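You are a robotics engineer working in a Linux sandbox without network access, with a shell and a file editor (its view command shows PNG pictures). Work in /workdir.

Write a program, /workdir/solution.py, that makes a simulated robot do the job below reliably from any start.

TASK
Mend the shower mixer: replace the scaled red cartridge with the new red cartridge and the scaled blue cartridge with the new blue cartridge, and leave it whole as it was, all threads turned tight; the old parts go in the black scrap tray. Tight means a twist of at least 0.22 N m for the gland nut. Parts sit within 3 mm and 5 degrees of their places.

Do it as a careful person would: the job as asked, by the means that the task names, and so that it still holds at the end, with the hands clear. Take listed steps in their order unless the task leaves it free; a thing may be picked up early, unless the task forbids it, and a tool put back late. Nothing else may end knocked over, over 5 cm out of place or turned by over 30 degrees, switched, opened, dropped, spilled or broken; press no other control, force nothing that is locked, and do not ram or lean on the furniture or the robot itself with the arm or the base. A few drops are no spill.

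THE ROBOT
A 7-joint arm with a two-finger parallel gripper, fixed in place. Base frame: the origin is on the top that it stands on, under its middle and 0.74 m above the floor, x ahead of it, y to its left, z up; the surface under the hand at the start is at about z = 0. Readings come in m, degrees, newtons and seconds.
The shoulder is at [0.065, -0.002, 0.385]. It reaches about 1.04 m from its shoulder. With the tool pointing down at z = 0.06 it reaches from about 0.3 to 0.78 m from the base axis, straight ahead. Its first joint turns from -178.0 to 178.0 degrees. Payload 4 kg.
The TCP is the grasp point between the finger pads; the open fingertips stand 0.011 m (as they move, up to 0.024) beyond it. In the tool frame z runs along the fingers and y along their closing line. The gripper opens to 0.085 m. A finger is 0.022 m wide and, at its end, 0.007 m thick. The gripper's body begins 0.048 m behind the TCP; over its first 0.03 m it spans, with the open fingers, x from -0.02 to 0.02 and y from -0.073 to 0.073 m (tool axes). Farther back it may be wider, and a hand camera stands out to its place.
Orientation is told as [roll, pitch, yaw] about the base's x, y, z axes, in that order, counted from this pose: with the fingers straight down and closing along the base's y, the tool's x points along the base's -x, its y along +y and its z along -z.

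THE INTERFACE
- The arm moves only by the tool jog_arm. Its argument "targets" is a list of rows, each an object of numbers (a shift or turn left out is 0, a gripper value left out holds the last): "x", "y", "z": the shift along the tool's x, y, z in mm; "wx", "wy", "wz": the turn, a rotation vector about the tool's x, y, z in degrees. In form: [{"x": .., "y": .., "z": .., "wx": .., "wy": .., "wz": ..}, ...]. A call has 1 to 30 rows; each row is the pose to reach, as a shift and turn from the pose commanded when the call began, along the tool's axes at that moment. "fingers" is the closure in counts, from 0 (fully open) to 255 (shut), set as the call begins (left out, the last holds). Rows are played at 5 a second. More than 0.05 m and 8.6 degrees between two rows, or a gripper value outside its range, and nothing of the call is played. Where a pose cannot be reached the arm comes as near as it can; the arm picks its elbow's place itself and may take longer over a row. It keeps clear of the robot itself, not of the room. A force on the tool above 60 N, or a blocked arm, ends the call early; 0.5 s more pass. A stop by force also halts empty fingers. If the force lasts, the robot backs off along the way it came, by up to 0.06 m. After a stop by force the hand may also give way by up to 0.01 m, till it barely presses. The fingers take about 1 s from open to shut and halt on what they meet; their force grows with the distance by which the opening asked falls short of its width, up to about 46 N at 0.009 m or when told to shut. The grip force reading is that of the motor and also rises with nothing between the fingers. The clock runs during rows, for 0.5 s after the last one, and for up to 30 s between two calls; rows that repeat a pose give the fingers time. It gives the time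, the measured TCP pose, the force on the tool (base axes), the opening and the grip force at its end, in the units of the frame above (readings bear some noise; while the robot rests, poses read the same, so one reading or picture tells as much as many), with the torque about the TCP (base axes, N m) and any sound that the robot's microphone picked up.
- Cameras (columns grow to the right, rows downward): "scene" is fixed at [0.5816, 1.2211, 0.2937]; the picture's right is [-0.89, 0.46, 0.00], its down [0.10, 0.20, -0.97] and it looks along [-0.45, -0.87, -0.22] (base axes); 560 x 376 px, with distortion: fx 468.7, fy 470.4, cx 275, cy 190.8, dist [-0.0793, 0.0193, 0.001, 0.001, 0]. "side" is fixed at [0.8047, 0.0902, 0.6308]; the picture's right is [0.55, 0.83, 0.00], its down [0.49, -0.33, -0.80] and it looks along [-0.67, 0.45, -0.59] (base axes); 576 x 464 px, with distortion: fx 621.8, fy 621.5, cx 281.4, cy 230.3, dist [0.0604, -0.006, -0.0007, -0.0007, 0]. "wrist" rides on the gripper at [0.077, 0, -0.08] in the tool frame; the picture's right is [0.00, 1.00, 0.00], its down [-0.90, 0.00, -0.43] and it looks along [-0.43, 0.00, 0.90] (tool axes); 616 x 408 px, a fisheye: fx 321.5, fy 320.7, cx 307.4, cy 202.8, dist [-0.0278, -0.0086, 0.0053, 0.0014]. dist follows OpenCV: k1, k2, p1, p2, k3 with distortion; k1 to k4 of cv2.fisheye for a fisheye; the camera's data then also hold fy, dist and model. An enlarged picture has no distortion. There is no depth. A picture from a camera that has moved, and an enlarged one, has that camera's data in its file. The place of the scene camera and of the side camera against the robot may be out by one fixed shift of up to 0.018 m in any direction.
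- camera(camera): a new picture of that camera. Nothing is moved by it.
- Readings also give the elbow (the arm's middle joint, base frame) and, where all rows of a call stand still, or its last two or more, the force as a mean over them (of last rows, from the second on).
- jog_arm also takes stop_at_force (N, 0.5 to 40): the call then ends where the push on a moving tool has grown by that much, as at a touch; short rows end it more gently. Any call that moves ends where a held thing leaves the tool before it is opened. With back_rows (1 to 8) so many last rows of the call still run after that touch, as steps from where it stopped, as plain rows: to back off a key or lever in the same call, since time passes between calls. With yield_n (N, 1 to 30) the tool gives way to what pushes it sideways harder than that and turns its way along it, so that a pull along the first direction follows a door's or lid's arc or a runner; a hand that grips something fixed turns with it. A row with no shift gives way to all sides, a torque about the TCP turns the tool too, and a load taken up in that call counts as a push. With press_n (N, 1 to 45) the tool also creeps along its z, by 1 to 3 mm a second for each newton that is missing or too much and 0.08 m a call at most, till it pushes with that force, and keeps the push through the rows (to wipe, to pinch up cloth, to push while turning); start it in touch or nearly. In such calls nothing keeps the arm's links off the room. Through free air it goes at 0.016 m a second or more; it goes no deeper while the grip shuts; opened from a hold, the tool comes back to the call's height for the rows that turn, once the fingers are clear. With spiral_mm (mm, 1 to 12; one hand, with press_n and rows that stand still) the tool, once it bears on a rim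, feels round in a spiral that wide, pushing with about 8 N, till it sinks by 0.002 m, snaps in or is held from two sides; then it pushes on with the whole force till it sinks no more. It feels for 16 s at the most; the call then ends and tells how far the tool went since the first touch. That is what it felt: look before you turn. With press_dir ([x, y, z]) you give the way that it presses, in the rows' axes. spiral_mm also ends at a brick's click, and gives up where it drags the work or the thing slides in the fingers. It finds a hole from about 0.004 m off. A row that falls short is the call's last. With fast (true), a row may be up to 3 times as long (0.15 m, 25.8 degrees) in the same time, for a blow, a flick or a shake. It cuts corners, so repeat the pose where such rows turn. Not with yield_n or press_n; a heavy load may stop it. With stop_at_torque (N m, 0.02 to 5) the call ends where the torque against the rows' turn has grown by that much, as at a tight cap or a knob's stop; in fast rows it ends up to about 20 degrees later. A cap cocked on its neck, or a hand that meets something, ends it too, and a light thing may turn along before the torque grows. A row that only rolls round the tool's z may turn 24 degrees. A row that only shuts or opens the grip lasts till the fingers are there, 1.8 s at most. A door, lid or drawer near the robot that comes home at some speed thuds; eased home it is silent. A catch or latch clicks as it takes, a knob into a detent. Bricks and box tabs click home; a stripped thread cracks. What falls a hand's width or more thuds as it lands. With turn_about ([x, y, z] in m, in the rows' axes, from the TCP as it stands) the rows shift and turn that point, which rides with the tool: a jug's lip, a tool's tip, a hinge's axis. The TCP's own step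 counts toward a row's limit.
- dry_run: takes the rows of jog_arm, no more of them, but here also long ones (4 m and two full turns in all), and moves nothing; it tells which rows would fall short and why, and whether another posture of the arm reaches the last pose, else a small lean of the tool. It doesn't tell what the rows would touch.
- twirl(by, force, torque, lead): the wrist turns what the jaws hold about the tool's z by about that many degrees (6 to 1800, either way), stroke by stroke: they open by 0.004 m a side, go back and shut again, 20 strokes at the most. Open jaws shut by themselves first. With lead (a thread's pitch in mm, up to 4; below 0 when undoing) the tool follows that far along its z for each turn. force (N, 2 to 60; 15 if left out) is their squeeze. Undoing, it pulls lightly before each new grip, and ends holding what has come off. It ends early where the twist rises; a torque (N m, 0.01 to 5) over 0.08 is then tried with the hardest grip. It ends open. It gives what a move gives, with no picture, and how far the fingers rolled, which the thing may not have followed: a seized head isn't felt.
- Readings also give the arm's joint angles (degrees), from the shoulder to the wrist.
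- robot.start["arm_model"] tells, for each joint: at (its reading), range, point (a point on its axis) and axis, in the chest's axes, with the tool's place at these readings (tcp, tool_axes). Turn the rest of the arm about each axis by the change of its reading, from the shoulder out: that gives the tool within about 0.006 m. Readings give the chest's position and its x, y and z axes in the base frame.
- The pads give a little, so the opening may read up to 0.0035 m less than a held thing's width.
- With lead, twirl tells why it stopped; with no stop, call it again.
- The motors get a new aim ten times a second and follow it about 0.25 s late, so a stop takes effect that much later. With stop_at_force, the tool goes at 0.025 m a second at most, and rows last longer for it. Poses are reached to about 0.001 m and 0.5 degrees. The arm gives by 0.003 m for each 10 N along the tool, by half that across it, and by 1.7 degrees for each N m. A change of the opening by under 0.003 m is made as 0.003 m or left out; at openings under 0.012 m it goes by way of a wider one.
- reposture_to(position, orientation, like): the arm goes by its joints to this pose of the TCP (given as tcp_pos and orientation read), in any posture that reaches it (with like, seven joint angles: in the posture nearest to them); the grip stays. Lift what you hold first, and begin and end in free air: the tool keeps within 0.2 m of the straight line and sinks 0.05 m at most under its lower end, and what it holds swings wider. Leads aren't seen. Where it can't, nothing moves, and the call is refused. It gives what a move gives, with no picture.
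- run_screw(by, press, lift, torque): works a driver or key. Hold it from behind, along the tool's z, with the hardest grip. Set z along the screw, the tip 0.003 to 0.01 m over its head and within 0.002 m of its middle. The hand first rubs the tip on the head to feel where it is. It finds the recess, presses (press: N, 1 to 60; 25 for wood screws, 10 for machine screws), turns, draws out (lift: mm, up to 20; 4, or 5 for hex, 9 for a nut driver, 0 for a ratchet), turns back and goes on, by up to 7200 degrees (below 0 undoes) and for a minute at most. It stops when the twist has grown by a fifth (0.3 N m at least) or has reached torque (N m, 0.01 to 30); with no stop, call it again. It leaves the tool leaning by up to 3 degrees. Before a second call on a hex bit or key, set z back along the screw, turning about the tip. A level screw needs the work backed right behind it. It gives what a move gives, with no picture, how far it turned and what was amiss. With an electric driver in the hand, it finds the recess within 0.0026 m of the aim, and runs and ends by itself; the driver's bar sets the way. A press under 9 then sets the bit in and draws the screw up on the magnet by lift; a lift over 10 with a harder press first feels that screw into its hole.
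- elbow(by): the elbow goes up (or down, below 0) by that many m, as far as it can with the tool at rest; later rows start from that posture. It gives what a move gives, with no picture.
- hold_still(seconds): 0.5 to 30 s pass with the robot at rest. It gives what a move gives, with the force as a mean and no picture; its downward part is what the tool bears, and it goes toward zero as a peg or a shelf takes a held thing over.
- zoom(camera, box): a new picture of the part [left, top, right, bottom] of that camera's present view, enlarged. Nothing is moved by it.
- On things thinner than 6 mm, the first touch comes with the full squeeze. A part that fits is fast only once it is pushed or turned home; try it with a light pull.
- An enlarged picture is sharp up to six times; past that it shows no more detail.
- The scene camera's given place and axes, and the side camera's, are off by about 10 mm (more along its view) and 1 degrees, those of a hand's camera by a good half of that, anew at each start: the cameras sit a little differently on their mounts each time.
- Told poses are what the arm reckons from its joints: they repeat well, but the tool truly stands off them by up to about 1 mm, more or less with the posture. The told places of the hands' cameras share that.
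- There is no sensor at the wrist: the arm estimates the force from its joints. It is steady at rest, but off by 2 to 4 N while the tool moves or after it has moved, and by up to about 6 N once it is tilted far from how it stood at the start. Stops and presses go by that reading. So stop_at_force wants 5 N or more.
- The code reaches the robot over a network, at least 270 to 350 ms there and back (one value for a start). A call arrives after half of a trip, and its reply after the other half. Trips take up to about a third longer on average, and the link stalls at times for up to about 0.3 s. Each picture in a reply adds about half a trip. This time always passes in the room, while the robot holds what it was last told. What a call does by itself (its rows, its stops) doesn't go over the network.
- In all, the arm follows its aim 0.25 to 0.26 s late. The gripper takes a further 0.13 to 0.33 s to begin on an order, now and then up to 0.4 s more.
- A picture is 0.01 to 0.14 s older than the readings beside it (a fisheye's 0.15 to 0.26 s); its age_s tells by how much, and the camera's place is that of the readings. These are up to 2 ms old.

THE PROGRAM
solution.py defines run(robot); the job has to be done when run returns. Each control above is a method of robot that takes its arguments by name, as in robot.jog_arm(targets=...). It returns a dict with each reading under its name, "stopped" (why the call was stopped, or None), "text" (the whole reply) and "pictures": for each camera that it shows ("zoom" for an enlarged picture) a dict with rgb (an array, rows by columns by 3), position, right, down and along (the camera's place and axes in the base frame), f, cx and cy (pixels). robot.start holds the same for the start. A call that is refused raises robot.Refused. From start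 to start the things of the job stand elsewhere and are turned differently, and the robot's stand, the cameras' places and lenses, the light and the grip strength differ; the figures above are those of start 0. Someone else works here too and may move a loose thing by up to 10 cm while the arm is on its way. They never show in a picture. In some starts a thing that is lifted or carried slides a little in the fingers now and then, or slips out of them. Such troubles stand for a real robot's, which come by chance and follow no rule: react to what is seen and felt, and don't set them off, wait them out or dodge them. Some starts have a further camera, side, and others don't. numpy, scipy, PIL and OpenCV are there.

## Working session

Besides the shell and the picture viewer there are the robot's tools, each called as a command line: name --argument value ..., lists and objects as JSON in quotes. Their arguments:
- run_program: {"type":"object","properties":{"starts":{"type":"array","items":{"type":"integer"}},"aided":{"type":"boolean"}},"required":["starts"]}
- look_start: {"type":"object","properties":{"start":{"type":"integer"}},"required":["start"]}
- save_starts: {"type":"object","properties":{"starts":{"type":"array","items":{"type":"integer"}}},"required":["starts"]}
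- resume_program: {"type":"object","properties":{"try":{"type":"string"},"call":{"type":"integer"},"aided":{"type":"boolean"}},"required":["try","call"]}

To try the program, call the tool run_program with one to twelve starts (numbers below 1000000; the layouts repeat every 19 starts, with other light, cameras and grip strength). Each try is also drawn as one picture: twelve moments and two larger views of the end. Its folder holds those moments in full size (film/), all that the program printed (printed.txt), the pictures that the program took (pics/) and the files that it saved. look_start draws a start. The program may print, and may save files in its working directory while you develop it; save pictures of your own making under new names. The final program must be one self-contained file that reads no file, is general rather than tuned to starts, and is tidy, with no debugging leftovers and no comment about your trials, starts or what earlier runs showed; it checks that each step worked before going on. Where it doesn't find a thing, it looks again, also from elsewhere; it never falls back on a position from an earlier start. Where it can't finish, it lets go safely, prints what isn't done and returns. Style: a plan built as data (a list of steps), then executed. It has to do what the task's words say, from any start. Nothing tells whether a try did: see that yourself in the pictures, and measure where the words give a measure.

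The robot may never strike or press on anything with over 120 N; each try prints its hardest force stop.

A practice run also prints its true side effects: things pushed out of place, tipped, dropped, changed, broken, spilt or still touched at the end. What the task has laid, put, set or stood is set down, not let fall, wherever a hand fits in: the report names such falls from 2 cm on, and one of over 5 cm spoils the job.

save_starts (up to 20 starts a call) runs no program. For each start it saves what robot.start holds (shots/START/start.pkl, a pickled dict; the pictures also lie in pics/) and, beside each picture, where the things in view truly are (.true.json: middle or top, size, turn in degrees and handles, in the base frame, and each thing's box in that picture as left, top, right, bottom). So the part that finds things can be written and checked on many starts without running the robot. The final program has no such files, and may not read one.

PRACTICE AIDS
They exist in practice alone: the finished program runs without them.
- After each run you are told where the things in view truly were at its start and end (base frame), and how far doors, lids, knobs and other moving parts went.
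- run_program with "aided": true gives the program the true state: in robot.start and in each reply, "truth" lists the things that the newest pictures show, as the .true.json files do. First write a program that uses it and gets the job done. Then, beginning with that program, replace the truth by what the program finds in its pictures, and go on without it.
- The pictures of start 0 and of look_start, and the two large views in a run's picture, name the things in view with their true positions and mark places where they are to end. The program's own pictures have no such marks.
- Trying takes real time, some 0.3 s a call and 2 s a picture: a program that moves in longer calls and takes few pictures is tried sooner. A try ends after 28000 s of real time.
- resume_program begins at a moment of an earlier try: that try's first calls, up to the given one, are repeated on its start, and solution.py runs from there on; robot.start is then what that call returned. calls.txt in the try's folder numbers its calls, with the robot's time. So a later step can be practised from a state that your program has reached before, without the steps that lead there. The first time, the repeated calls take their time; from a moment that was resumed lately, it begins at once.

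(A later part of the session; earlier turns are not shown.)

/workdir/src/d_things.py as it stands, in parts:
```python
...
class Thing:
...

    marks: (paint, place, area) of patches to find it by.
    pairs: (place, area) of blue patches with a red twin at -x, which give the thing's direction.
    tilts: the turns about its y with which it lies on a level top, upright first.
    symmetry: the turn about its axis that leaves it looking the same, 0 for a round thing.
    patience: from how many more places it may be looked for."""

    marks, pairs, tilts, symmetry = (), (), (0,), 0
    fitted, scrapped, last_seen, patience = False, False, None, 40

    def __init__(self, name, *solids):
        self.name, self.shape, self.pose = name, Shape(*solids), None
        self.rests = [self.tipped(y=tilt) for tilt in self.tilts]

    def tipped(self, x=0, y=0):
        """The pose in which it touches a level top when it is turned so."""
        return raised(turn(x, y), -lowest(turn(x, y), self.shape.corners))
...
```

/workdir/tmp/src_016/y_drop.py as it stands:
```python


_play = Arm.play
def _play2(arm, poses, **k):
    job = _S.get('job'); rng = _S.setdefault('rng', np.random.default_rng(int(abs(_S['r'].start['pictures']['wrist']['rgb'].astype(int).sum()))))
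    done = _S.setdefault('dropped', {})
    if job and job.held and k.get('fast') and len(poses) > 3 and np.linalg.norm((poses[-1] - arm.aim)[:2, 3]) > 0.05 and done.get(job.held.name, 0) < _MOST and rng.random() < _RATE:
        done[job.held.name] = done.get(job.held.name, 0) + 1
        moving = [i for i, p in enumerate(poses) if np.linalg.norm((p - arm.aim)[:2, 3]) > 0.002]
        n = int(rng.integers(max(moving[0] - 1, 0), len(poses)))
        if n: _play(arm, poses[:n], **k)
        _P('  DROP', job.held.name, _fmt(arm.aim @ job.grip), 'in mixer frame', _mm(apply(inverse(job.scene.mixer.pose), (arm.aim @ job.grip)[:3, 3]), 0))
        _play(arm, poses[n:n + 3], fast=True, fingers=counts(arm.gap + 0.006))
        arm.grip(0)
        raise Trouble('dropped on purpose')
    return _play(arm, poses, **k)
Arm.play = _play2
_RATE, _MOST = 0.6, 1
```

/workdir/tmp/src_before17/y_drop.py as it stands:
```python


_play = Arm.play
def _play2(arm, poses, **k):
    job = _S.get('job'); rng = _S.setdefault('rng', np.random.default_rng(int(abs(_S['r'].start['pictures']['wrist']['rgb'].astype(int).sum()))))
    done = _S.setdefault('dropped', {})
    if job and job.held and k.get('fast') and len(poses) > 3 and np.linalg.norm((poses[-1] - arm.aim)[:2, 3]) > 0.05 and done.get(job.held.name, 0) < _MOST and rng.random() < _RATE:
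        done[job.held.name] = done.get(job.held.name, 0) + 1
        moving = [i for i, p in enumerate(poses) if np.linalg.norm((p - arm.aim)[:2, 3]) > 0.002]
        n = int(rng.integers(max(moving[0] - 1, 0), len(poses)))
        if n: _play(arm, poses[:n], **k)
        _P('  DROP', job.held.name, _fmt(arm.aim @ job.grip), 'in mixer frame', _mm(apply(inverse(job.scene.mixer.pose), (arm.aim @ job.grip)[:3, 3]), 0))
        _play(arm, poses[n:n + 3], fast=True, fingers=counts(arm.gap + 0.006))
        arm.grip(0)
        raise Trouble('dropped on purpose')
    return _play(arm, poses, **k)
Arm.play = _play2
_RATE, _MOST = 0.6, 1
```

```bash
cd /workdir; for s in 409 412; do echo $s; sed -n '/== fit blue handle/,/== inspect/p' runs/017_start$s/log.txt | cut -c1-175; done; echo; grep -c EXAMINED runs/017_*/log.txt; grep -h 'SPIRAL' runs/017_*/log.txt | cut -c1-200; grep -h 'pressed' runs/017_*/log.txt | tr '\n' ' '
```

```text
409
== fit blue handle #316 t879.0 real3721
  look #318 t882.3 p[161.0, 338.0, 169.0] roll16 lean0
    track #318 blue handle: s0.81 w0.51 n218 [161.7, 338.0, 0.3] y90.0 t0.0 d[0.2, 0.3, 0.3] r[-0.0, 0.0, 0.0]  cpu0
  feel #319 [161.7, 338.0, 27.3] -> False p[161.6, 338.4, 27.1] roll16 lean0.2 F[-0.7, -2.2, -0.2] Tz0.19 gap0.0583
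  feel #321 [161.7, 338.0, 171.8] -> False p[162.3, 338.3, 171.8] roll17 lean0.3 F[-0.1, -3.2, -1.5] Tz-0.05 gap0.0415
  look #323 t901.1 p[325.0, 457.0, 171.0] roll15 lean0
    track #323 mixer: s0.77 w0.47 n400 [319.9, 438.0, 0.7] y74.9 t0.0 d[-0.2, 0.3, 0.4] r[-0.0, -0.1, -0.2]  cpu0
    in_hand #324 blue handle: s0.86 w0.56 n131 [325.3, 457.2, 144.3] y75.3 t0.1 d[-0.1, 0.2, -0.1] r[0.0, 0.1, -0.0]  cpu0
  feel #326 [332.9, 486.4, 141.6] -> False p[333.6, 486.1, 141.4] roll14 lean0.2 F[0.3, -2.4, 1.3] Tz0.19 gap0.0415
  feel #327 [332.9, 486.4, 103.6] -> True p[333.4, 486.2, 111.2] roll14 lean0.2 F[1.0, -2.3, 1.8] Tz0.16 gap0.0415
    heard snap
  pressed -1.6
  look #341 t925.8 p[334.0, 487.0, 168.0] roll14 lean0
    track #341 mixer: s0.78 w0.48 n830 [319.9, 437.6, 0.1] y74.9 t0.1 d[0.1, -0.4, -0.5] r[-0.0, 0.1, -0.0]  cpu0
    settle #341 blue handle: s0.81 w0.51 n218 [333.2, 486.0, 83.2] y74.9 t0.1 d[0.1, 0.1, 0.1] r[-0.0, 0.0, 0.0]  cpu0
== inspect scrap tray #341 t925.8 real3910
412
== fit blue handle #336 t949.8 real3884
  look #338 t953.2 p[358.0, 293.0, 168.0] roll-14 lean0
    track #338 blue handle: s0.76 w0.46 n220 [358.0, 292.9, 0.1] y60.0 t0.0 d[0.5, -0.2, -0.2] r[-0.0, 0.0, -0.0]  cpu0
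  feel #339 [358.0, 292.9, 27.1] -> False p[358.1, 292.9, 27.0] roll-14 lean0.2 F[0.5, 0.7, 1.2] Tz0.16 gap0.0579
  feel #341 [358.0, 292.9, 171.9] -> False p[357.8, 293.2, 171.9] roll-15 lean0.2 F[0.1, 1.3, -0.1] Tz-0.11 gap0.0416
  look #343 t972.0 p[442.0, 517.0, 172.0] roll-4 lean0
    track #343 mixer: s0.75 w0.45 n506 [452.8, 490.6, 0.1] y79.4 t0.1 d[-0.1, 0.0, -0.5] r[-0.1, -0.0, -0.0]  cpu0
    in_hand #344 blue handle: s0.87 w0.57 n132 [442.8, 516.3, 145.8] y79.5 t0.1 d[0.5, -0.5, 1.1] r[-0.1, -0.0, 0.0]  cpu0
  feel #346 [461.8, 540.3, 139.9] -> False p[461.6, 540.4, 140.1] roll-4 lean0.1 F[1.0, -0.6, 1.3] Tz0.3 gap0.0416
  feel #347 [461.8, 540.3, 101.9] -> True p[461.9, 540.7, 132.6] roll-4 lean0.1 F[0.5, 0.1, 0.3] Tz0.25 gap0.0416
  SPIRAL t: 990.1 tcp_pos: [0.4611, 0.5396, 0.1108] orientation: [0.1, 0.9, -132.2] force: [3.1, -0.1, 0.9] mean force: [0.38, -1.59, 7.43] torque: [0.01, 0.48, -0.13] finger_
  feel #349 [461.1, 539.6, 101.9] -> True p[461.1, 539.9, 110.8] roll-6 lean0.8 F[2.5, 0.0, 0.9] Tz-0.13 gap0.0416
    heard snap
  pressed 0.3
  look #362 t1006.0 p[461.0, 540.0, 168.0] roll-5 lean1
    track #362 mixer: s0.80 w0.50 n728 [452.5, 490.7, 0.2] y79.5 t0.1 d[-0.4, 0.1, 0.1] r[0.1, 0.0, 0.1]  cpu0
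    settle #362 blue handle: s0.81 w0.51 n218 [461.7, 539.8, 83.3] y79.5 t0.1 d[0.0, 0.0, 0.1] r[0.0, 0.0, -0.0]  cpu0
== inspect scrap tray #362 t1006.0 real4176

runs/017_start404/log.txt:0
runs/017_start405/log.txt:1
runs/017_start409/log.txt:1
runs/017_start410/log.txt:1
runs/017_start412/log.txt:6
runs/017_start415/log.txt:0
runs/017_start417/log.txt:0
runs/017_start418/log.txt:0
runs/017_start421/log.txt:3
runs/017_start425/log.txt:1
runs/017_start426/log.txt:0
runs/017_start427/log.txt:0
  SPIRAL t: 344.7 tcp_pos: [0.3907, 0.4323, 0.1016] orientation: [-0.1, 1.2, -153.0] force: [-4.7, 1.1, 8.4] mean force: [-3.1, -0.62, 6.84] torque: [0.15, 0.0, -0.22] finger_gap: 0.012 grasp_force: 5
  SPIRAL t: 391.5 tcp_pos: [0.3914, 0.4308, 0.0802] orientation: [-0.2, 0.3, -62.6] force: [-0.1, -0.8, 0.6] mean force: [-1.58, -1.68, 5.45] torque: [0.35, 0.15, -0.17] finger_gap: 0.0389 grasp_force
  SPIRAL t: 666.5 tcp_pos: [0.3439, 0.5201, 0.1053] orientation: [0.4, 0.7, -93.6] force: [-0.9, -5.1, 9.3] mean force: [-2.46, -3.35, 7.1] torque: [0.19, -0.17, -0.22] finger_gap: 0.0115 grasp_force:
  SPIRAL t: 386.3 tcp_pos: [0.3746, 0.5029, 0.1015] orientation: [-0.1, 1.1, -130.1] force: [0.9, 1.5, 3.7] mean force: [0.24, -1.37, 7.04] torque: [0.06, 0.26, -0.28] finger_gap: 0.0115 grasp_force: 
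  SPIRAL t: 693.8 tcp_pos: [0.4553, 0.5627, 0.102] orientation: [0.2, 1.2, -115.7] force: [-2.3, -4.6, 7.4] mean force: [0.41, -1.24, 7.0] torque: [-0.04, -0.22, -0.54] finger_gap: 0.012 grasp_force: 
  SPIRAL t: 905.7 tcp_pos: [0.3736, 0.5046, 0.1109] orientation: [0.2, 0.8, -145.4] force: [6.3, -4.2, 7.3] mean force: [2.83, -2.09, 7.54] torque: [0.21, 0.26, -0.39] finger_gap: 0.0415 grasp_force: 
  SPIRAL t: 344.1 tcp_pos: [0.1606, 0.4905, 0.1014] orientation: [-0.5, 1.0, -93.7] force: [-1.3, -1.8, 5.1] mean force: [0.32, -3.59, 6.42] torque: [0.37, 0.39, 0.1] finger_gap: 0.0121 grasp_force: 3
  SPIRAL t: 990.1 tcp_pos: [0.4611, 0.5396, 0.1108] orientation: [0.1, 0.9, -132.2] force: [3.1, -0.1, 0.9] mean force: [0.38, -1.59, 7.43] torque: [0.01, 0.48, -0.13] finger_gap: 0.0416 grasp_force: 
  SPIRAL t: 334.7 tcp_pos: [0.465, 0.4789, 0.1019] orientation: [-0.1, 0.1, -125.4] force: [0.4, -1.3, 5.4] mean force: [-1.7, -3.7, 7.63] torque: [0.07, 0.14, 0.08] finger_gap: 0.012 grasp_force: 47.
  SPIRAL t: 660.5 tcp_pos: [0.4991, 0.5728, 0.1023] orientation: [-0.2, 10.0, -141.9] force: [-3.2, -7.4, 12.2] mean force: [-2.04, -4.56, 9.75] torque: [-0.08, 0.35, -0.03] finger_gap: 0.012 grasp_fo
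  SPIRAL t: 628.2 tcp_pos: [0.1809, 0.5786, 0.1025] orientation: [-0.1, 0.7, -68.1] force: [1.1, -2.4, 6.2] mean force: [1.35, -3.67, 7.13] torque: [0.04, 0.15, -0.07] finger_gap: 0.0119 grasp_force: 
  SPIRAL t: 849.8 tcp_pos: [0.241, 0.5729, 0.0803] orientation: [0.0, -0.1, -145.2] force: [2.2, 0.6, 2.4] mean force: [1.82, 0.24, 7.75] torque: [-0.07, 0.44, 0.04] finger_gap: 0.0388 grasp_force: 44
  SPIRAL t: 634.2 tcp_pos: [0.3504, 0.461, 0.1021] orientation: [0.1, 1.1, -135.5] force: [0.5, -5.4, 11.3] mean force: [-2.2, -2.28, 7.94] torque: [-0.07, -0.22, 0.02] finger_gap: 0.012 grasp_force: 
  SPIRAL t: 688.1 tcp_pos: [0.35, 0.4612, 0.08] orientation: [0.0, 0.0, -105.1] force: [0.2, 0.0, 1.2] mean force: [-1.23, -0.68, 8.16] torque: [-0.17, -0.14, 0.09] finger_gap: 0.0389 grasp_force: 44.
  SPIRAL t: 644.8 tcp_pos: [0.587, 0.0602, 0.1017] orientation: [0.1, 20.4, 121.6] force: [-3.0, -3.5, 9.9] mean force: [-3.55, -0.6, 8.9] torque: [-0.08, 0.07, 0.09] finger_gap: 0.012 grasp_force: 52
  pressed 0.9   pressed -0.2   pressed -0.3   pressed 0.6   pressed -0.4   pressed -1.6   pressed 0.4   pressed -0.5   pressed 0.7   pressed 0.3   pressed 1.4   pressed 0.5   pressed -0.7   pressed 0.1   pressed 0.4   pressed 0.3   pressed 0.5   pressed -0.4   pressed 0.7   pressed -0.2   pressed 0.6   pressed 0.5   pressed 0.7   pressed -0.1 
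```

```bash
cd /workdir; grep -h 'heard' runs/01[4-7]_*/log.txt | sort | uniq -c; sed -i 's/False, False, None, 40/False, False, None, 32/' src/d_things.py; sed -i 's/_RATE, _MOST = 0.6, 1/_RATE, _MOST = 0.3, 1/' src/y_drop.py; ./build.sh src/y_drop.py; timeout 400 python3 -u mock.py q 0.004 46 43 45 | cut -c1-160; cp -r src tmp/src_018
```

```text
     70     heard pop
     48     heard snap
     31     heard thud
      3     heard thud, thud
      1     heard thud, thud, thud
1995 solution.py
   DROP cover plate [477.1 -68.1  10. ] yaw -106.9 tilt 180.0 0.42 -9
remove cover plate: the load slipped
     down cover plate [ 687.5 -217.5   10. ] yaw 104.0 tilt 180.0 lean 15
     down cover plate [ 658.8 -182.7   95. ] yaw -105.0 tilt 90.0 lean 50
The mixer is mended.
8 t 890 calls 293 pics 68 cpu 50 worst [np.float64(0.025), 9, 153] []
   DROP new red cartridge [114.2 386.3   0. ] yaw 175.1 tilt 0.0 0.39 82
fit new red cartridge: the load slipped
The mixer is mended.
5 t 813 calls 271 pics 63 cpu 14 worst [np.float64(0.01), 9, 153] []
   DROP new blue cartridge [510.7 640.6   0. ] yaw 162.0 tilt 0.0 0.78 55
fit new blue cartridge: the load slipped
The mixer is mended.
7 t 810 calls 271 pics 62 cpu 10 worst [np.float64(0.027), 9, 154] []
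```

```bash
cd /workdir; ls runs | tail -14; tail -5 solution.py; diff -rq src tmp/src_018
```

```text
016_start314
016_start316
017_start404
017_start405
017_start409
017_start410
017_start412
017_start415
017_start417
017_start418
017_start421
017_start425
017_start426
017_start427
        arm.grip(0)
        raise Trouble('dropped on purpose')
    return _play(arm, poses, **k)
Arm.play = _play2
_RATE, _MOST = 0.3, 1
```

run_program --starts '[412,418,500,501,502,503,505,508,509,511,514,517]' --aided true

```text
start 412: the program ran to its end; ended at 1570 s after 519 calls; force stops 0; side effects: none; picture: runs/018_start412/film.png
truly, at the start (base frame, m): shower mixer body middle [0.452, 0.49, 0.03], turned 80.0 degrees; new red cartridge middle [0.313, 0.103, 0.043], turned 46.0 degrees; new blue cartridge middle [0.485, 0.139, 0.035], turned 179.0 degrees; cover plate middle [0.452, 0.49, 0.076], turned 80.0 degrees; gland nut middle [0.443, 0.441, 0.06], turned 80.0 degrees; red topped handle middle [0.443, 0.441, 0.101], turned 80.0 degrees; gland nut middle [0.461, 0.539, 0.06], turned 80.0 degrees; blue topped handle middle [0.461, 0.539, 0.101], turned 80.0 degrees; black scrap tray top [0.293, 0.637, 0.004], turned 89.0 degrees; mixer leaflet middle [0.073, 0.513, 0.133], turned 97.0 degrees; scrap tray middle [0.293, 0.637, 0.014], turned 89.0 degrees; cartridge board middle [0.306, 0.123, 0.01], turned 78.0 degrees
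truly, at the end (base frame, m): shower mixer body middle [0.452, 0.49, 0.03], turned 80.0 degrees; new red cartridge middle [0.443, 0.441, 0.075], turned -44.0 degrees; new blue cartridge middle [0.461, 0.539, 0.075], turned -147.0 degrees; cover plate middle [0.452, 0.49, 0.076], turned 78.0 degrees; gland nut middle [0.443, 0.441, 0.06], turned -38.0 degrees; red topped handle middle [0.443, 0.441, 0.101], turned -148.0 degrees; gland nut middle [0.461, 0.539, 0.06], turned -97.0 degrees; blue topped handle middle [0.461, 0.539, 0.101], turned 75.0 degrees; scaled red cartridge middle [0.291, 0.615, 0.039], turned 89.0 degrees; scaled blue cartridge middle [0.293, 0.664, 0.039], turned 105.0 degrees; black scrap tray top [0.293, 0.637, 0.004], turned 89.0 degrees; mixer leaflet middle [0.073, 0.513, 0.133], turned 97.0 degrees; scrap tray middle [0.293, 0.637, 0.014], turned 89.0 degrees; cartridge board middle [0.306, 0.123, 0.01], turned 78.0 degrees
remove red gland nut: dropped on purpose
fit new red cartridge: dropped on purpose
fit cover plate: dropped on purpose
fit red handle: dropped on purpose
The mixer is mended.

start 418: the program ran to its end; ended at 1204 s after 402 calls; force stops 0; side effects: mixer blue old was dropped, not set down; picture: runs/018_start418/film.png
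truly, at the start (base frame, m): shower mixer body middle [0.2, 0.532, 0.03], turned 113.0 degrees; new red cartridge middle [0.293, 0.158, 0.043], turned -48.0 degrees; new blue cartridge middle [0.274, 0.277, 0.043], turned 155.0 degrees; cover plate middle [0.2, 0.532, 0.076], turned 113.0 degrees; gland nut middle [0.22, 0.486, 0.06], turned 113.0 degrees; red topped handle middle [0.22, 0.486, 0.101], turned 113.0 degrees; gland nut middle [0.181, 0.578, 0.06], turned 113.0 degrees; blue topped handle middle [0.181, 0.578, 0.101], turned 113.0 degrees; black scrap tray top [0.269, 0.758, 0.004], turned 109.0 degrees; mixer leaflet middle [-0.071, 0.587, 0.133], turned 101.0 degrees; cartridge board middle [0.255, 0.239, 0.01], turned 77.0 degrees; scrap tray middle [0.269, 0.758, 0.014], turned 109.0 degrees
truly, at the end (base frame, m): shower mixer body middle [0.2, 0.531, 0.03], turned 113.0 degrees; new red cartridge middle [0.219, 0.485, 0.075], turned -12.0 degrees; new blue cartridge middle [0.274, 0.277, 0.043], turned 155.0 degrees; cover plate middle [0.416, 0.053, 0.005], turned 60.0 degrees; gland nut middle [0.219, 0.485, 0.06], turned 11.0 degrees; red topped handle middle [0.388, 0.382, 0.018], turned 90.0 degrees; gland nut middle [0.313, 0.607, 0.011], turned -105.0 degrees; blue topped handle middle [0.403, 0.593, 0.018], turned 90.0 degrees; scaled red cartridge middle [0.275, 0.735, 0.016], turned -64.0 degrees; scaled blue cartridge middle [0.126, 0.853, 0.012], turned 158.0 degrees; black scrap tray top [0.268, 0.758, 0.004], turned 110.0 degrees; mixer leaflet middle [-0.071, 0.587, 0.133], turned 101.0 degrees; cartridge board middle [0.255, 0.239, 0.01], turned 77.0 degrees
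scrap scaled red cartridge: dropped on purpose
scrap scaled red cartridge: there is no way to take the scaled red cartridge
fit red gland nut: dropped on purpose
scrap scaled blue cartridge: dropped on purpose
scrap scaled blue cartridge: there is no way to take the scaled blue cartridge
scrap scaled blue cartridge: there is no way to take the scaled blue cartridge
scrap scaled blue cartridge: there is no way to take the scaled blue cartridge
scrap scaled blue cartridge: there is no way to take the scaled blue cartridge
scrap scaled blue cartridge: there is no way to take the scaled blue cartridge
scrap scaled blue cartridge: there is no way to take the scaled blue cartridge
scrap scaled blue cartridge: there is no way to take the scaled blue cartridge
Not done: scrap scaled blue cartridge; fit new blue cartridge; fit blue gland nut; tighten blue gland nut; fit cover plate; fit red handle; fit blue handle; inspect scrap tray; inspect mixer

start 500: the program ran to its end; ended at 1310 s after 451 calls; force stops 0; side effects: none; picture: runs/018_start500/film.png
truly, at the start (base frame, m): shower mixer body middle [0.414, 0.533, 0.03], turned 36.0 degrees; new red cartridge middle [0.521, 0.165, 0.043], turned -132.0 degrees; new blue cartridge middle [0.537, 0.267, 0.043], turned 98.0 degrees; cover plate middle [0.414, 0.533, 0.076], turned 36.0 degrees; gland nut middle [0.374, 0.504, 0.06], turned 36.0 degrees; red topped handle middle [0.374, 0.504, 0.101], turned 36.0 degrees; gland nut middle [0.455, 0.562, 0.06], turned 36.0 degrees; blue topped handle middle [0.455, 0.562, 0.101], turned 36.0 degrees; black scrap tray top [0.389, 0.775, 0.004], turned 85.0 degrees; mixer leaflet middle [0.062, 0.553, 0.133], turned 101.0 degrees
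truly, at the end (base frame, m): shower mixer body middle [0.414, 0.533, 0.03], turned 36.0 degrees; new red cartridge middle [0.374, 0.504, 0.075], turned -97.0 degrees; new blue cartridge middle [0.455, 0.562, 0.075], turned 132.0 degrees; cover plate middle [0.414, 0.534, 0.076], turned 36.0 degrees; gland nut middle [0.374, 0.504, 0.06], turned -137.0 degrees; red topped handle middle [0.374, 0.504, 0.101], turned 35.0 degrees; gland nut middle [0.455, 0.562, 0.06], turned 22.0 degrees; blue topped handle middle [0.455, 0.562, 0.101], turned 36.0 degrees; scaled red cartridge middle [0.403, 0.768, 0.024], turned 35.0 degrees; scaled blue cartridge middle [0.352, 0.823, 0.039], turned 31.0 degrees; black scrap tray top [0.384, 0.808, 0.004], turned 75.0 degrees; mixer leaflet middle [0.062, 0.553, 0.133], turned 101.0 degrees; cartridge board middle [0.41, 0.196, 0.01], turned 97.0 degrees
truly, parts that move: brown carton right bottom flap turns from 90 (shut) to 0 (open) degrees: -0 at the start, -0 to -0 on the way, -0 at the end; brown carton back wall turns from 90 (shut) to 0 (open) degrees: 178 at the start, 178 to 178 on the way, 178 at the end; brown carton back bottom flap turns from 90 (shut) to 0 (open) degrees: 0 at the start, 0 to 0 on the way, 0 at the end; brown carton front bottom flap turns from 90 (shut) to 0 (open) degrees: 0 at the start, 0 to 0 on the way, 0 at the end; brown carton left bottom flap turns from 90 (shut) to 0 (open) degrees: 0 at the start, 0 to 0 on the way, 0 at the end; brown carton left wall turns from 90 (shut) to 0 (open) degrees: 2 at the start, 2 to 2 on the way, 2 at the end
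remove red gland nut: dropped on purpose
remove blue gland nut: dropped on purpose
scrap scaled blue cartridge: dropped on purpose
fit cover plate: dropped on purpose
The mixer is mended.

start 501: the program crashed; ended at 910 s after 298 calls; force stops 0; side effects: mixer blue old is still touched; picture: runs/018_start501/film.png
truly, at the start (base frame, m): shower mixer body middle [0.339, 0.412, 0.03], turned 75.0 degrees; new red cartridge middle [0.346, 0.109, 0.043], turned 165.0 degrees; new blue cartridge middle [0.289, 0.174, 0.043], turned -67.0 degrees; cover plate middle [0.339, 0.412, 0.076], turned 75.0 degrees; gland nut middle [0.326, 0.364, 0.06], turned 75.0 degrees; red topped handle middle [0.326, 0.364, 0.101], turned 75.0 degrees; gland nut middle [0.352, 0.461, 0.06], turned 75.0 degrees; blue topped handle middle [0.352, 0.461, 0.101], turned 75.0 degrees; black scrap tray top [0.282, 0.661, 0.004], turned 71.0 degrees; mixer leaflet middle [-0.059, 0.445, 0.133], turned 107.0 degrees; scrap tray middle [0.282, 0.661, 0.014], turned 71.0 degrees
truly, at the end (base frame, m): shower mixer body middle [0.339, 0.413, 0.03], turned 75.0 degrees; new red cartridge middle [0.326, 0.365, 0.075], turned -166.0 degrees; new blue cartridge middle [0.289, 0.174, 0.043], turned -67.0 degrees; cover plate middle [0.136, 0.529, 0.005], turned 16.0 degrees; gland nut middle [0.325, 0.364, 0.06], turned 154.0 degrees; red topped handle middle [0.388, 0.593, 0.018], turned 80.0 degrees; gland nut middle [0.207, 0.412, 0.011], turned -105.0 degrees; blue topped handle middle [0.133, 0.607, 0.018], turned 90.0 degrees; scaled red cartridge middle [0.274, 0.638, 0.039], turned 90.0 degrees; scaled blue cartridge middle [0.16, 0.562, 0.325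], turned -86.0 degrees; black scrap tray top [0.282, 0.661, 0.004], turned 71.0 degrees; mixer leaflet middle [-0.059, 0.445, 0.133], turned 107.0 degrees; scrap tray middle [0.282, 0.661, 0.014], turned 71.0 degrees
remove red handle: the load slipped
remove cover plate: dropped on purpose
fit red gland nut: dropped on purpose
scrap scaled blue cartridge: dropped on purpose
Traceback (most recent call last):
  File "solution.py", line 1975, in run
    try: _run(_S['r'])
         ~~~~^^^^^^^^^
  File "solution.py", line 1891, in run
    while left and job.attempt(*left[0]):
                   ~~~~~~~~~~~^^^^^^^^^^
  File "solution.py", line 1967, in _attempt2
    return _attempt(job, action, name)
  File "solution.py", line 1839, in attempt
    getattr(self, action)(thing)
    ~~~~~~~~~~~~~~~~~~~~~^^^^^^^
  File "solution.py", line 1778, in scrap
    self.set_down(targets, self.scene.tray)
    ~~~~~~~~~~~~~^^^^^^^^^^^^^^^^^^^^^^^^^^
  File "solution.py", line 1617, in set_down
    hand, pose = self.carry(targets, observe, swings=(0, -6, 6, -12, 12, -20, 20))
                 ~~~~~~~~~~^^^^^^^^^^^^^^^^^^^^^^^^^^^^^^^^^^^^^^^^^^^^^^^^^^^^^^^
  File "solution.py", line 1606, in carry
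    hand, grip = self.approach(choose, observe, offset)
                 ~~~~~~~~~~~~~^^^^^^^^^^^^^^^^^^^^^^^^^
  File "solution.py", line 1511, in approach
    seen_from = lookout if observe(self.look(), hand @ grip) else None
                           ~~~~~~~^^^^^^^^^^^^^^^^^^^^^^^^^^
  File "solution.py", line 1615, in observe
    return self.locate(into, view) if into else self.scene.is_bare(view, part, pose)
           ~~~~~~~~~~~^^^^^^^^^^^^
  File "solution.py", line 1465, in locate
    self.hunt(thing)
    ~~~~~~~~~^^^^^^^
  File "solution.py", line 1450, in hunt
    self.scene.put(thing, best.pose)
    ~~~~~~~~~~~~~~^^^^^^^^^^^^^^^^^^
  File "solution.py", line 798, in put
    part.pose = pose @ inverse(thing.pose) @ part.pose
                       ~~~~~~~^^^^^^^^^^^^
  File "solution.py", line 37, in inverse
    out[:3, :3] = pose[:3, :3].T
                  ~~~~^^^^^^^^
TypeError: 'NoneType' object is not subscriptable

start 502: the program ran to its end; ended at 1170 s after 418 calls; force stops 0; side effects: none; picture: runs/018_start502/film.png
truly, at the start (base frame, m): shower mixer body middle [0.614, 0.018, 0.03], turned 123.0 degrees; new red cartridge middle [0.869, -0.191, 0.043], turned -154.0 degrees; new blue cartridge middle [0.85, -0.12, 0.043], turned -124.0 degrees; cover plate middle [0.614, 0.018, 0.076], turned 123.0 degrees; gland nut middle [0.641, -0.024, 0.06], turned 123.0 degrees; red topped handle middle [0.641, -0.024, 0.101], turned 123.0 degrees; gland nut middle [0.587, 0.06, 0.06], turned 123.0 degrees; blue topped handle middle [0.587, 0.06, 0.101], turned 123.0 degrees; black scrap tray top [0.465, 0.205, 0.004], turned 118.0 degrees; mixer leaflet middle [0.384, -0.141, 0.133], turned 138.0 degrees; scrap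 tray middle [0.465, 0.205, 0.014], turned 118.0 degrees
truly, at the end (base frame, m): shower mixer body middle [0.613, 0.017, 0.03], turned 123.0 degrees; new red cartridge middle [0.64, -0.025, 0.075], turned -166.0 degrees; new blue cartridge middle [0.585, 0.058, 0.075], turned -165.0 degrees; cover plate middle [0.613, 0.016, 0.076], turned 124.0 degrees; gland nut middle [0.64, -0.025, 0.06], turned -69.0 degrees; red topped handle middle [0.64, -0.025, 0.101], turned 124.0 degrees; gland nut middle [0.586, 0.058, 0.06], turned -40.0 degrees; blue topped handle middle [0.586, 0.058, 0.101], turned 58.0 degrees; scaled red cartridge middle [0.477, 0.184, 0.039], turned -175.0 degrees; scaled blue cartridge middle [0.454, 0.227, 0.039], turned 150.0 degrees; black scrap tray top [0.465, 0.205, 0.004], turned 118.0 degrees; mixer leaflet middle [0.384, -0.141, 0.133], turned 138.0 degrees; scrap tray middle [0.465, 0.205, 0.014], turned 118.0 degrees
remove red gland nut: dropped on purpose
scrap scaled red cartridge: dropped on purpose
fit blue handle: dropped on purpose
The mixer is mended.

start 503: the program ran to its end; ended at 882 s after 255 calls; force stops 0; side effects: none; picture: runs/018_start503/film.png
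truly, at the start (base frame, m): shower mixer body middle [0.324, 0.459, 0.03], turned 70.0 degrees; new red cartridge middle [0.433, 0.183, 0.043], turned 14.0 degrees; new blue cartridge middle [0.479, 0.281, 0.035], turned 112.0 degrees; cover plate middle [0.324, 0.459, 0.076], turned 70.0 degrees; gland nut middle [0.307, 0.412, 0.06], turned 70.0 degrees; red topped handle middle [0.307, 0.412, 0.101], turned 70.0 degrees; gland nut middle [0.341, 0.506, 0.06], turned 70.0 degrees; blue topped handle middle [0.341, 0.506, 0.101], turned 70.0 degrees; black scrap tray top [0.333, 0.69, 0.004], turned 62.0 degrees; mixer leaflet middle [0.002, 0.562, 0.133], turned 87.0 degrees; cartridge board middle [0.308, 0.159, 0.01], turned 104.0 degrees
truly, at the end (base frame, m): shower mixer body middle [0.324, 0.459, 0.03], turned 70.0 degrees; new red cartridge middle [0.433, 0.183, 0.043], turned 14.0 degrees; new blue cartridge middle [0.479, 0.281, 0.035], turned 112.0 degrees; cover plate middle [0.447, 0.382, 0.095], turned 135.0 degrees; gland nut middle [0.307, 0.412, 0.06], turned 70.0 degrees; red topped handle middle [0.222, 0.562, 0.018], turned 91.0 degrees; gland nut middle [0.341, 0.506, 0.06], turned 70.0 degrees; blue topped handle middle [0.192, 0.472, 0.018], turned 90.0 degrees; scaled red cartridge middle [0.307, 0.412, 0.075], turned 70.0 degrees; scaled blue cartridge middle [0.341, 0.506, 0.075], turned 70.0 degrees; black scrap tray top [0.333, 0.69, 0.004], turned 62.0 degrees; cartridge board middle [0.308, 0.159, 0.01], turned 104.0 degrees
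truly, parts that move: brown carton back bottom flap turns from 90 (shut) to 0 (open) degrees: 0 at the start, 0 to 0 on the way, 0 at the end; brown carton right bottom flap turns from 90 (shut) to 0 (open) degrees: -0 at the start, -0 to -0 on the way, -0 at the end
remove cover plate: dropped on purpose
remove cover plate: the cover plate is nowhere in sight
remove cover plate: the cover plate is nowhere in sight
remove cover plate: the cover plate is nowhere in sight
remove cover plate: the cover plate is nowhere in sight
remove cover plate: the cover plate is nowhere in sight
remove cover plate: the cover plate is nowhere in sight
remove cover plate: the cover plate is nowhere in sight
Not done: remove cover plate; remove red gland nut; scrap scaled red cartridge; fit new red cartridge; fit red gland nut; tighten red gland nut; remove blue gland nut; scrap scaled blue cartridge; fit new blue cartridge; fit blue gland nut; tighten blue gland nut; fit cover plate; fit red handle; fit blue handle; inspect scrap tray; inspect mixer

start 505: the program ran to its end; ended at 720 s after 203 calls; force stops 0; side effects: none; picture: runs/018_start505/film.png
truly, at the start (base frame, m): shower mixer body middle [0.162, 0.54, 0.03], turned 87.0 degrees; new red cartridge middle [0.405, 0.179, 0.043], turned 115.0 degrees; new blue cartridge middle [0.422, 0.338, 0.043], turned -118.0 degrees; cover plate middle [0.162, 0.54, 0.076], turned 87.0 degrees; gland nut middle [0.16, 0.49, 0.06], turned 87.0 degrees; red topped handle middle [0.16, 0.49, 0.101], turned 87.0 degrees; gland nut middle [0.164, 0.59, 0.06], turned 87.0 degrees; blue topped handle middle [0.164, 0.59, 0.101], turned 87.0 degrees; black scrap tray top [0.232, 0.763, 0.004], turned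 67.0 degrees; mixer leaflet middle [-0.073, 0.55, 0.133], turned 75.0 degrees; iron heat dial middle [-0.535, 0.309, 0.199], turned to 0.0 degrees (shut 0.0, open 270.0); iron middle [-0.52, 0.309, 0.196], turned -180.0 degrees
truly, at the end (base frame, m): shower mixer body middle [0.162, 0.54, 0.03], turned 87.0 degrees; new red cartridge middle [0.405, 0.179, 0.043], turned 115.0 degrees; new blue cartridge middle [0.422, 0.338, 0.043], turned -118.0 degrees; cover plate middle [0.162, 0.54, 0.076], turned 87.0 degrees; gland nut middle [0.16, 0.49, 0.06], turned 87.0 degrees; red topped handle middle [0.418, 0.503, 0.018], turned 175.0 degrees; gland nut middle [0.164, 0.59, 0.06], turned 87.0 degrees; blue topped handle middle [0.089, 0.197, 0.018], turned 102.0 degrees; scaled red cartridge middle [0.16, 0.49, 0.075], turned 87.0 degrees; scaled blue cartridge middle [0.164, 0.59, 0.075], turned 87.0 degrees; black scrap tray top [0.232, 0.763, 0.004], turned 67.0 degrees; mixer leaflet middle [-0.073, 0.55, 0.133], turned 75.0 degrees
truly, parts that move: iron heat dial turns from 0 (shut) to 270 (open) degrees: 0 at the start, 0 to 0 on the way, 0 at the end; brown carton right bottom flap turns from 90 (shut) to 0 (open) degrees: -0 at the start, -0 to -0 on the way, -0 at the end; brown carton back bottom flap turns from 90 (shut) to 0 (open) degrees: 0 at the start, 0 to 0 on the way, 0 at the end; brown carton back wall turns from 90 (shut) to 0 (open) degrees: 178 at the start, 178 to 178 on the way, 178 at the end
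remove red handle: dropped on purpose
remove blue handle: dropped on purpose
remove blue handle: something is in the way of the blue handle
remove blue handle: something is in the way of the blue handle
remove blue handle: something is in the way of the blue handle
remove blue handle: something is in the way of the blue handle
remove blue handle: a pose was out of reach
remove blue handle: something is in the way of the blue handle
remove blue handle: something is in the way of the blue handle
Not done: remove blue handle; remove cover plate; remove red gland nut; scrap scaled red cartridge; fit new red cartridge; fit red gland nut; tighten red gland nut; remove blue gland nut; scrap scaled blue cartridge; fit new blue cartridge; fit blue gland nut; tighten blue gland nut; fit cover plate; fit red handle; fit blue handle; inspect scrap tray; inspect mixer

start 508: the program ran to its end; ended at 1634 s after 527 calls; force stops 0; side effects: mixer blue old was dropped, not set down; mixer nut1 was dropped, not set down; mixer red was dropped, not set down; mixer plate was dropped, not set down; mixer red old was dropped, not set down; mixer nut2 was dropped, not set down; picture: runs/018_start508/film.png
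truly, at the start (base frame, m): shower mixer body middle [0.515, 0.489, 0.03], turned 79.0 degrees; new red cartridge middle [0.548, 0.161, 0.043], turned -105.0 degrees; new blue cartridge middle [0.452, 0.269, 0.043], turned -99.0 degrees; cover plate middle [0.515, 0.489, 0.076], turned 79.0 degrees; gland nut middle [0.505, 0.44, 0.06], turned 79.0 degrees; red topped handle middle [0.505, 0.44, 0.101], turned 79.0 degrees; gland nut middle [0.525, 0.538, 0.06], turned 79.0 degrees; blue topped handle middle [0.525, 0.538, 0.101], turned 79.0 degrees; black scrap tray top [0.387, 0.786, 0.004], turned 56.0 degrees; mixer leaflet middle [0.073, 0.559, 0.133], turned 78.0 degrees; cartridge board middle [0.455, 0.22, 0.01], turned 91.0 degrees
truly, at the end (base frame, m): shower mixer body middle [0.515, 0.489, 0.03], turned 79.0 degrees; new red cartridge middle [0.505, 0.44, 0.075], turned -57.0 degrees; new blue cartridge middle [0.525, 0.537, 0.075], turned -80.0 degrees; cover plate middle [0.515, 0.489, 0.076], turned 79.0 degrees; gland nut middle [0.505, 0.44, 0.06], turned -86.0 degrees; red topped handle middle [0.505, 0.44, 0.101], turned 79.0 degrees; gland nut middle [0.525, 0.538, 0.06], turned -24.0 degrees; blue topped handle middle [0.524, 0.538, 0.102], turned 80.0 degrees; scaled red cartridge middle [0.403, 0.775, 0.016], turned -106.0 degrees; scaled blue cartridge middle [0.367, 0.794, 0.016], turned -54.0 degrees; black scrap tray top [0.387, 0.786, 0.004], turned 56.0 degrees; cartridge board middle [0.455, 0.22, 0.01], turned 91.0 degrees
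truly, parts that move: brown carton back wall turns from 90 (shut) to 0 (open) degrees: 178 at the start, 178 to 178 on the way, 178 at the end; brown carton back top flap turns from 90 (shut) to 0 (open) degrees: 0 at the start, 0 to 0 on the way, 0 at the end; brown carton back bottom flap turns from 90 (shut) to 0 (open) degrees: 0 at the start, 0 to 0 on the way, 0 at the end; brown carton right bottom flap turns from 90 (shut) to 0 (open) degrees: -0 at the start, -0 to -0 on the way, -0 at the end; brown carton left bottom flap turns from 90 (shut) to 0 (open) degrees: 0 at the start, 0 to 0 on the way, 0 at the end; brown carton front bottom flap turns from 90 (shut) to 0 (open) degrees: 0 at the start, 0 to 0 on the way, 0 at the end
remove cover plate: dropped on purpose
remove red gland nut: dropped on purpose
scrap scaled red cartridge: dropped on purpose
fit new red cartridge: dropped on purpose
scrap scaled blue cartridge: dropped on purpose
fit blue gland nut: dropped on purpose
fit blue gland nut: there is no way to take the blue gland nut
fit blue gland nut: no grip on the blue gland nut suits its place
The mixer is mended.

start 509: the program ran to its end; ended at 1131 s after 405 calls; force stops 0; side effects: mixer red old was dropped, not set down; picture: runs/018_start509/film.png
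truly, at the start (base frame, m): shower mixer body middle [0.29, 0.483, 0.03], turned 74.0 degrees; new red cartridge middle [0.377, 0.173, 0.043], turned -22.0 degrees; new blue cartridge middle [0.431, 0.228, 0.043], turned 17.0 degrees; cover plate middle [0.29, 0.483, 0.076], turned 74.0 degrees; gland nut middle [0.276, 0.435, 0.06], turned 74.0 degrees; red topped handle middle [0.276, 0.435, 0.101], turned 74.0 degrees; gland nut middle [0.304, 0.531, 0.06], turned 74.0 degrees; blue topped handle middle [0.304, 0.531, 0.101], turned 74.0 degrees; black scrap tray top [0.373, 0.718, 0.004], turned 80.0 degrees; mixer leaflet middle [0.016, 0.527, 0.133], turned 110.0 degrees; iron middle [-0.42, 0.259, 0.196], turned -180.0 degrees
truly, at the end (base frame, m): shower mixer body middle [0.29, 0.483, 0.03], turned 74.0 degrees; new red cartridge middle [0.275, 0.435, 0.075], turned -10.0 degrees; new blue cartridge middle [0.304, 0.532, 0.075], turned 46.0 degrees; cover plate middle [0.289, 0.483, 0.076], turned 74.0 degrees; gland nut middle [0.276, 0.435, 0.06], turned -103.0 degrees; red topped handle middle [0.276, 0.435, 0.101], turned 169.0 degrees; gland nut middle [0.304, 0.531, 0.06], turned -101.0 degrees; blue topped handle middle [0.304, 0.531, 0.101], turned 74.0 degrees; scaled red cartridge middle [0.405, 0.744, 0.015], turned 98.0 degrees; scaled blue cartridge middle [0.378, 0.755, 0.039], turned 30.0 degrees; black scrap tray top [0.373, 0.72, 0.004], turned 81.0 degrees; mixer leaflet middle [0.016, 0.527, 0.133], turned 110.0 degrees; cartridge board middle [0.365, 0.197, 0.01], turned 82.0 degrees
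remove red handle: dropped on purpose
scrap scaled red cartridge: dropped on purpose
fit new red cartridge: dropped on purpose
remove blue gland nut: dropped on purpose
The mixer is mended.

start 511: the program ran to its end; ended at 1573 s after 500 calls; force stops 0; side effects: none; picture: runs/018_start511/film.png
truly, at the start (base frame, m): shower mixer body middle [0.314, 0.521, 0.03], turned 64.0 degrees; new red cartridge middle [0.402, 0.187, 0.043], turned 153.0 degrees; new blue cartridge middle [0.411, 0.266, 0.043], turned 86.0 degrees; cover plate middle [0.314, 0.521, 0.076], turned 64.0 degrees; gland nut middle [0.292, 0.476, 0.06], turned 64.0 degrees; red topped handle middle [0.292, 0.476, 0.101], turned 64.0 degrees; gland nut middle [0.336, 0.566, 0.06], turned 64.0 degrees; blue topped handle middle [0.336, 0.566, 0.101], turned 64.0 degrees; black scrap tray top [0.378, 0.781, 0.004], turned 96.0 degrees; cartridge board middle [0.405, 0.213, 0.01], turned 65.0 degrees
truly, at the end (base frame, m): shower mixer body middle [0.316, 0.52, 0.03], turned 64.0 degrees; new red cartridge middle [0.294, 0.475, 0.075], turned -173.0 degrees; new blue cartridge middle [0.337, 0.566, 0.075], turned 106.0 degrees; cover plate middle [0.432, 0.473, 0.095], turned 135.0 degrees; gland nut middle [0.294, 0.475, 0.06], turned -157.0 degrees; red topped handle middle [0.237, 0.653, 0.018], turned 75.0 degrees; gland nut middle [0.337, 0.565, 0.06], turned -156.0 degrees; blue topped handle middle [0.237, 0.337, 0.018], turned 60.0 degrees; scaled red cartridge middle [0.38, 0.756, 0.039], turned 165.0 degrees; scaled blue cartridge middle [0.377, 0.802, 0.039], turned -177.0 degrees; black scrap tray top [0.378, 0.781, 0.004], turned 96.0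 degrees; mixer leaflet middle [0.045, 0.53, 0.133], turned 98.0 degrees; cartridge board middle [0.405, 0.213, 0.01], turned 65.0 degrees
fit cover plate: dropped on purpose
fit cover plate: the cover plate is nowhere in sight
fit cover plate: the cover plate is nowhere in sight
fit cover plate: the cover plate is nowhere in sight
fit cover plate: the cover plate is nowhere in sight
fit cover plate: the cover plate is nowhere in sight
fit cover plate: the cover plate is nowhere in sight
fit cover plate: the cover plate is nowhere in sight
Not done: fit cover plate; fit red handle; fit blue handle; inspect scrap tray; inspect mixer

start 514: the program ran to its end; ended at 1290 s after 380 calls; force stops 0; side effects: none; picture: runs/018_start514/film.png
truly, at the start (base frame, m): shower mixer body middle [0.556, 0.469, 0.03], turned 87.0 degrees; new red cartridge middle [0.462, 0.176, 0.043], turned 105.0 degrees; new blue cartridge middle [0.394, 0.213, 0.043], turned -71.0 degrees; cover plate middle [0.556, 0.469, 0.076], turned 87.0 degrees; red topped handle middle [0.553, 0.419, 0.101], turned 87.0 degrees; blue topped handle middle [0.559, 0.519, 0.101], turned 87.0 degrees; black scrap tray top [0.464, 0.715, 0.004], turned 77.0 degrees; cartridge board middle [0.394, 0.167, 0.01], turned 95.0 degrees
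truly, at the end (base frame, m): shower mixer body middle [0.556, 0.469, 0.03], turned 86.0 degrees; new red cartridge middle [0.462, 0.176, 0.043], turned 105.0 degrees; new blue cartridge middle [0.394, 0.213, 0.043], turned -71.0 degrees; cover plate middle [0.556, 0.469, 0.076], turned 86.0 degrees; red topped handle middle [-0.007, 0.136, 0.021], turned 37.0 degrees; blue topped handle middle [0.559, 0.519, 0.101], turned 86.0 degrees; scaled red cartridge middle [0.553, 0.419, 0.075], turned 86.0 degrees; black scrap tray top [0.464, 0.715, 0.004], turned 77.0 degrees; cartridge board middle [0.394, 0.167, 0.01], turned 95.0 degrees
remove red handle: dropped on purpose
remove red handle: the red handle is nowhere in sight
remove red handle: the red handle is nowhere in sight
remove red handle: the red handle is nowhere in sight
remove red handle: the red handle is nowhere in sight
remove red handle: the red handle is nowhere in sight
remove red handle: the red handle is nowhere in sight
remove red handle: the red handle is nowhere in sight
Not done: remove red handle; remove blue handle; remove cover plate; remove red gland nut; scrap scaled red cartridge; fit new red cartridge; fit red gland nut; tighten red gland nut; remove blue gland nut; scrap scaled blue cartridge; fit new blue cartridge; fit blue gland nut; tighten blue gland nut; fit cover plate; fit red handle; fit blue handle; inspect scrap tray; inspect mixer

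start 517: the program ran to its end; ended at 1395 s after 457 calls; force stops 0; side effects: none; picture: runs/018_start517/film.png
truly, at the start (base frame, m): shower mixer body middle [0.588, 0.11, 0.03], turned -177.0 degrees; new red cartridge middle [0.888, -0.033, 0.043], turned -58.0 degrees; new blue cartridge middle [0.841, 0.011, 0.043], turned -120.0 degrees; cover plate middle [0.588, 0.11, 0.076], turned -177.0 degrees; gland nut middle [0.638, 0.113, 0.06], turned -177.0 degrees; red topped handle middle [0.638, 0.113, 0.101], turned -177.0 degrees; gland nut middle [0.538, 0.107, 0.06], turned -177.0 degrees; blue topped handle middle [0.538, 0.107, 0.101], turned -177.0 degrees; black scrap tray top [0.378, 0.215, 0.004], turned 145.0 degrees; mixer leaflet middle [0.5, -0.177, 0.133], turned 127.0 degrees; scrap tray middle [0.378, 0.215, 0.014], turned 145.0 degrees
truly, at the end (base frame, m): shower mixer body middle [0.588, 0.11, 0.03], turned -177.0 degrees; new red cartridge middle [0.637, 0.113, 0.075], turned -85.0 degrees; new blue cartridge middle [0.538, 0.107, 0.075], turned -146.0 degrees; cover plate middle [0.587, 0.111, 0.076], turned -177.0 degrees; gland nut middle [0.638, 0.113, 0.06], turned 96.0 degrees; red topped handle middle [0.638, 0.113, 0.101], turned 8.0 degrees; gland nut middle [0.538, 0.107, 0.06], turned -22.0 degrees; blue topped handle middle [0.538, 0.107, 0.101], turned 4.0 degrees; scaled red cartridge middle [0.399, 0.201, 0.039], turned -150.0 degrees; scaled blue cartridge middle [0.358, 0.229, 0.039], turned -150.0 degrees; black scrap tray top [0.378, 0.215, 0.004], turned 145.0 degrees; mixer leaflet middle [0.5, -0.177, 0.133], turned 127.0 degrees; scrap tray middle [0.378, 0.215, 0.014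], turned 145.0 degrees
truly, parts that move: brown carton back bottom flap turns from 90 (shut) to 0 (open) degrees: 0 at the start, 0 to 0 on the way, 0 at the end; brown carton front bottom flap turns from 90 (shut) to 0 (open) degrees: 0 at the start, 0 to 0 on the way, 0 at the end; brown carton left bottom flap turns from 90 (shut) to 0 (open) degrees: 0 at the start, 0 to 0 on the way, 0 at the end
fit red gland nut: dropped on purpose
fit red handle: dropped on purpose
fit blue handle: dropped on purpose
The mixer is mended.
```

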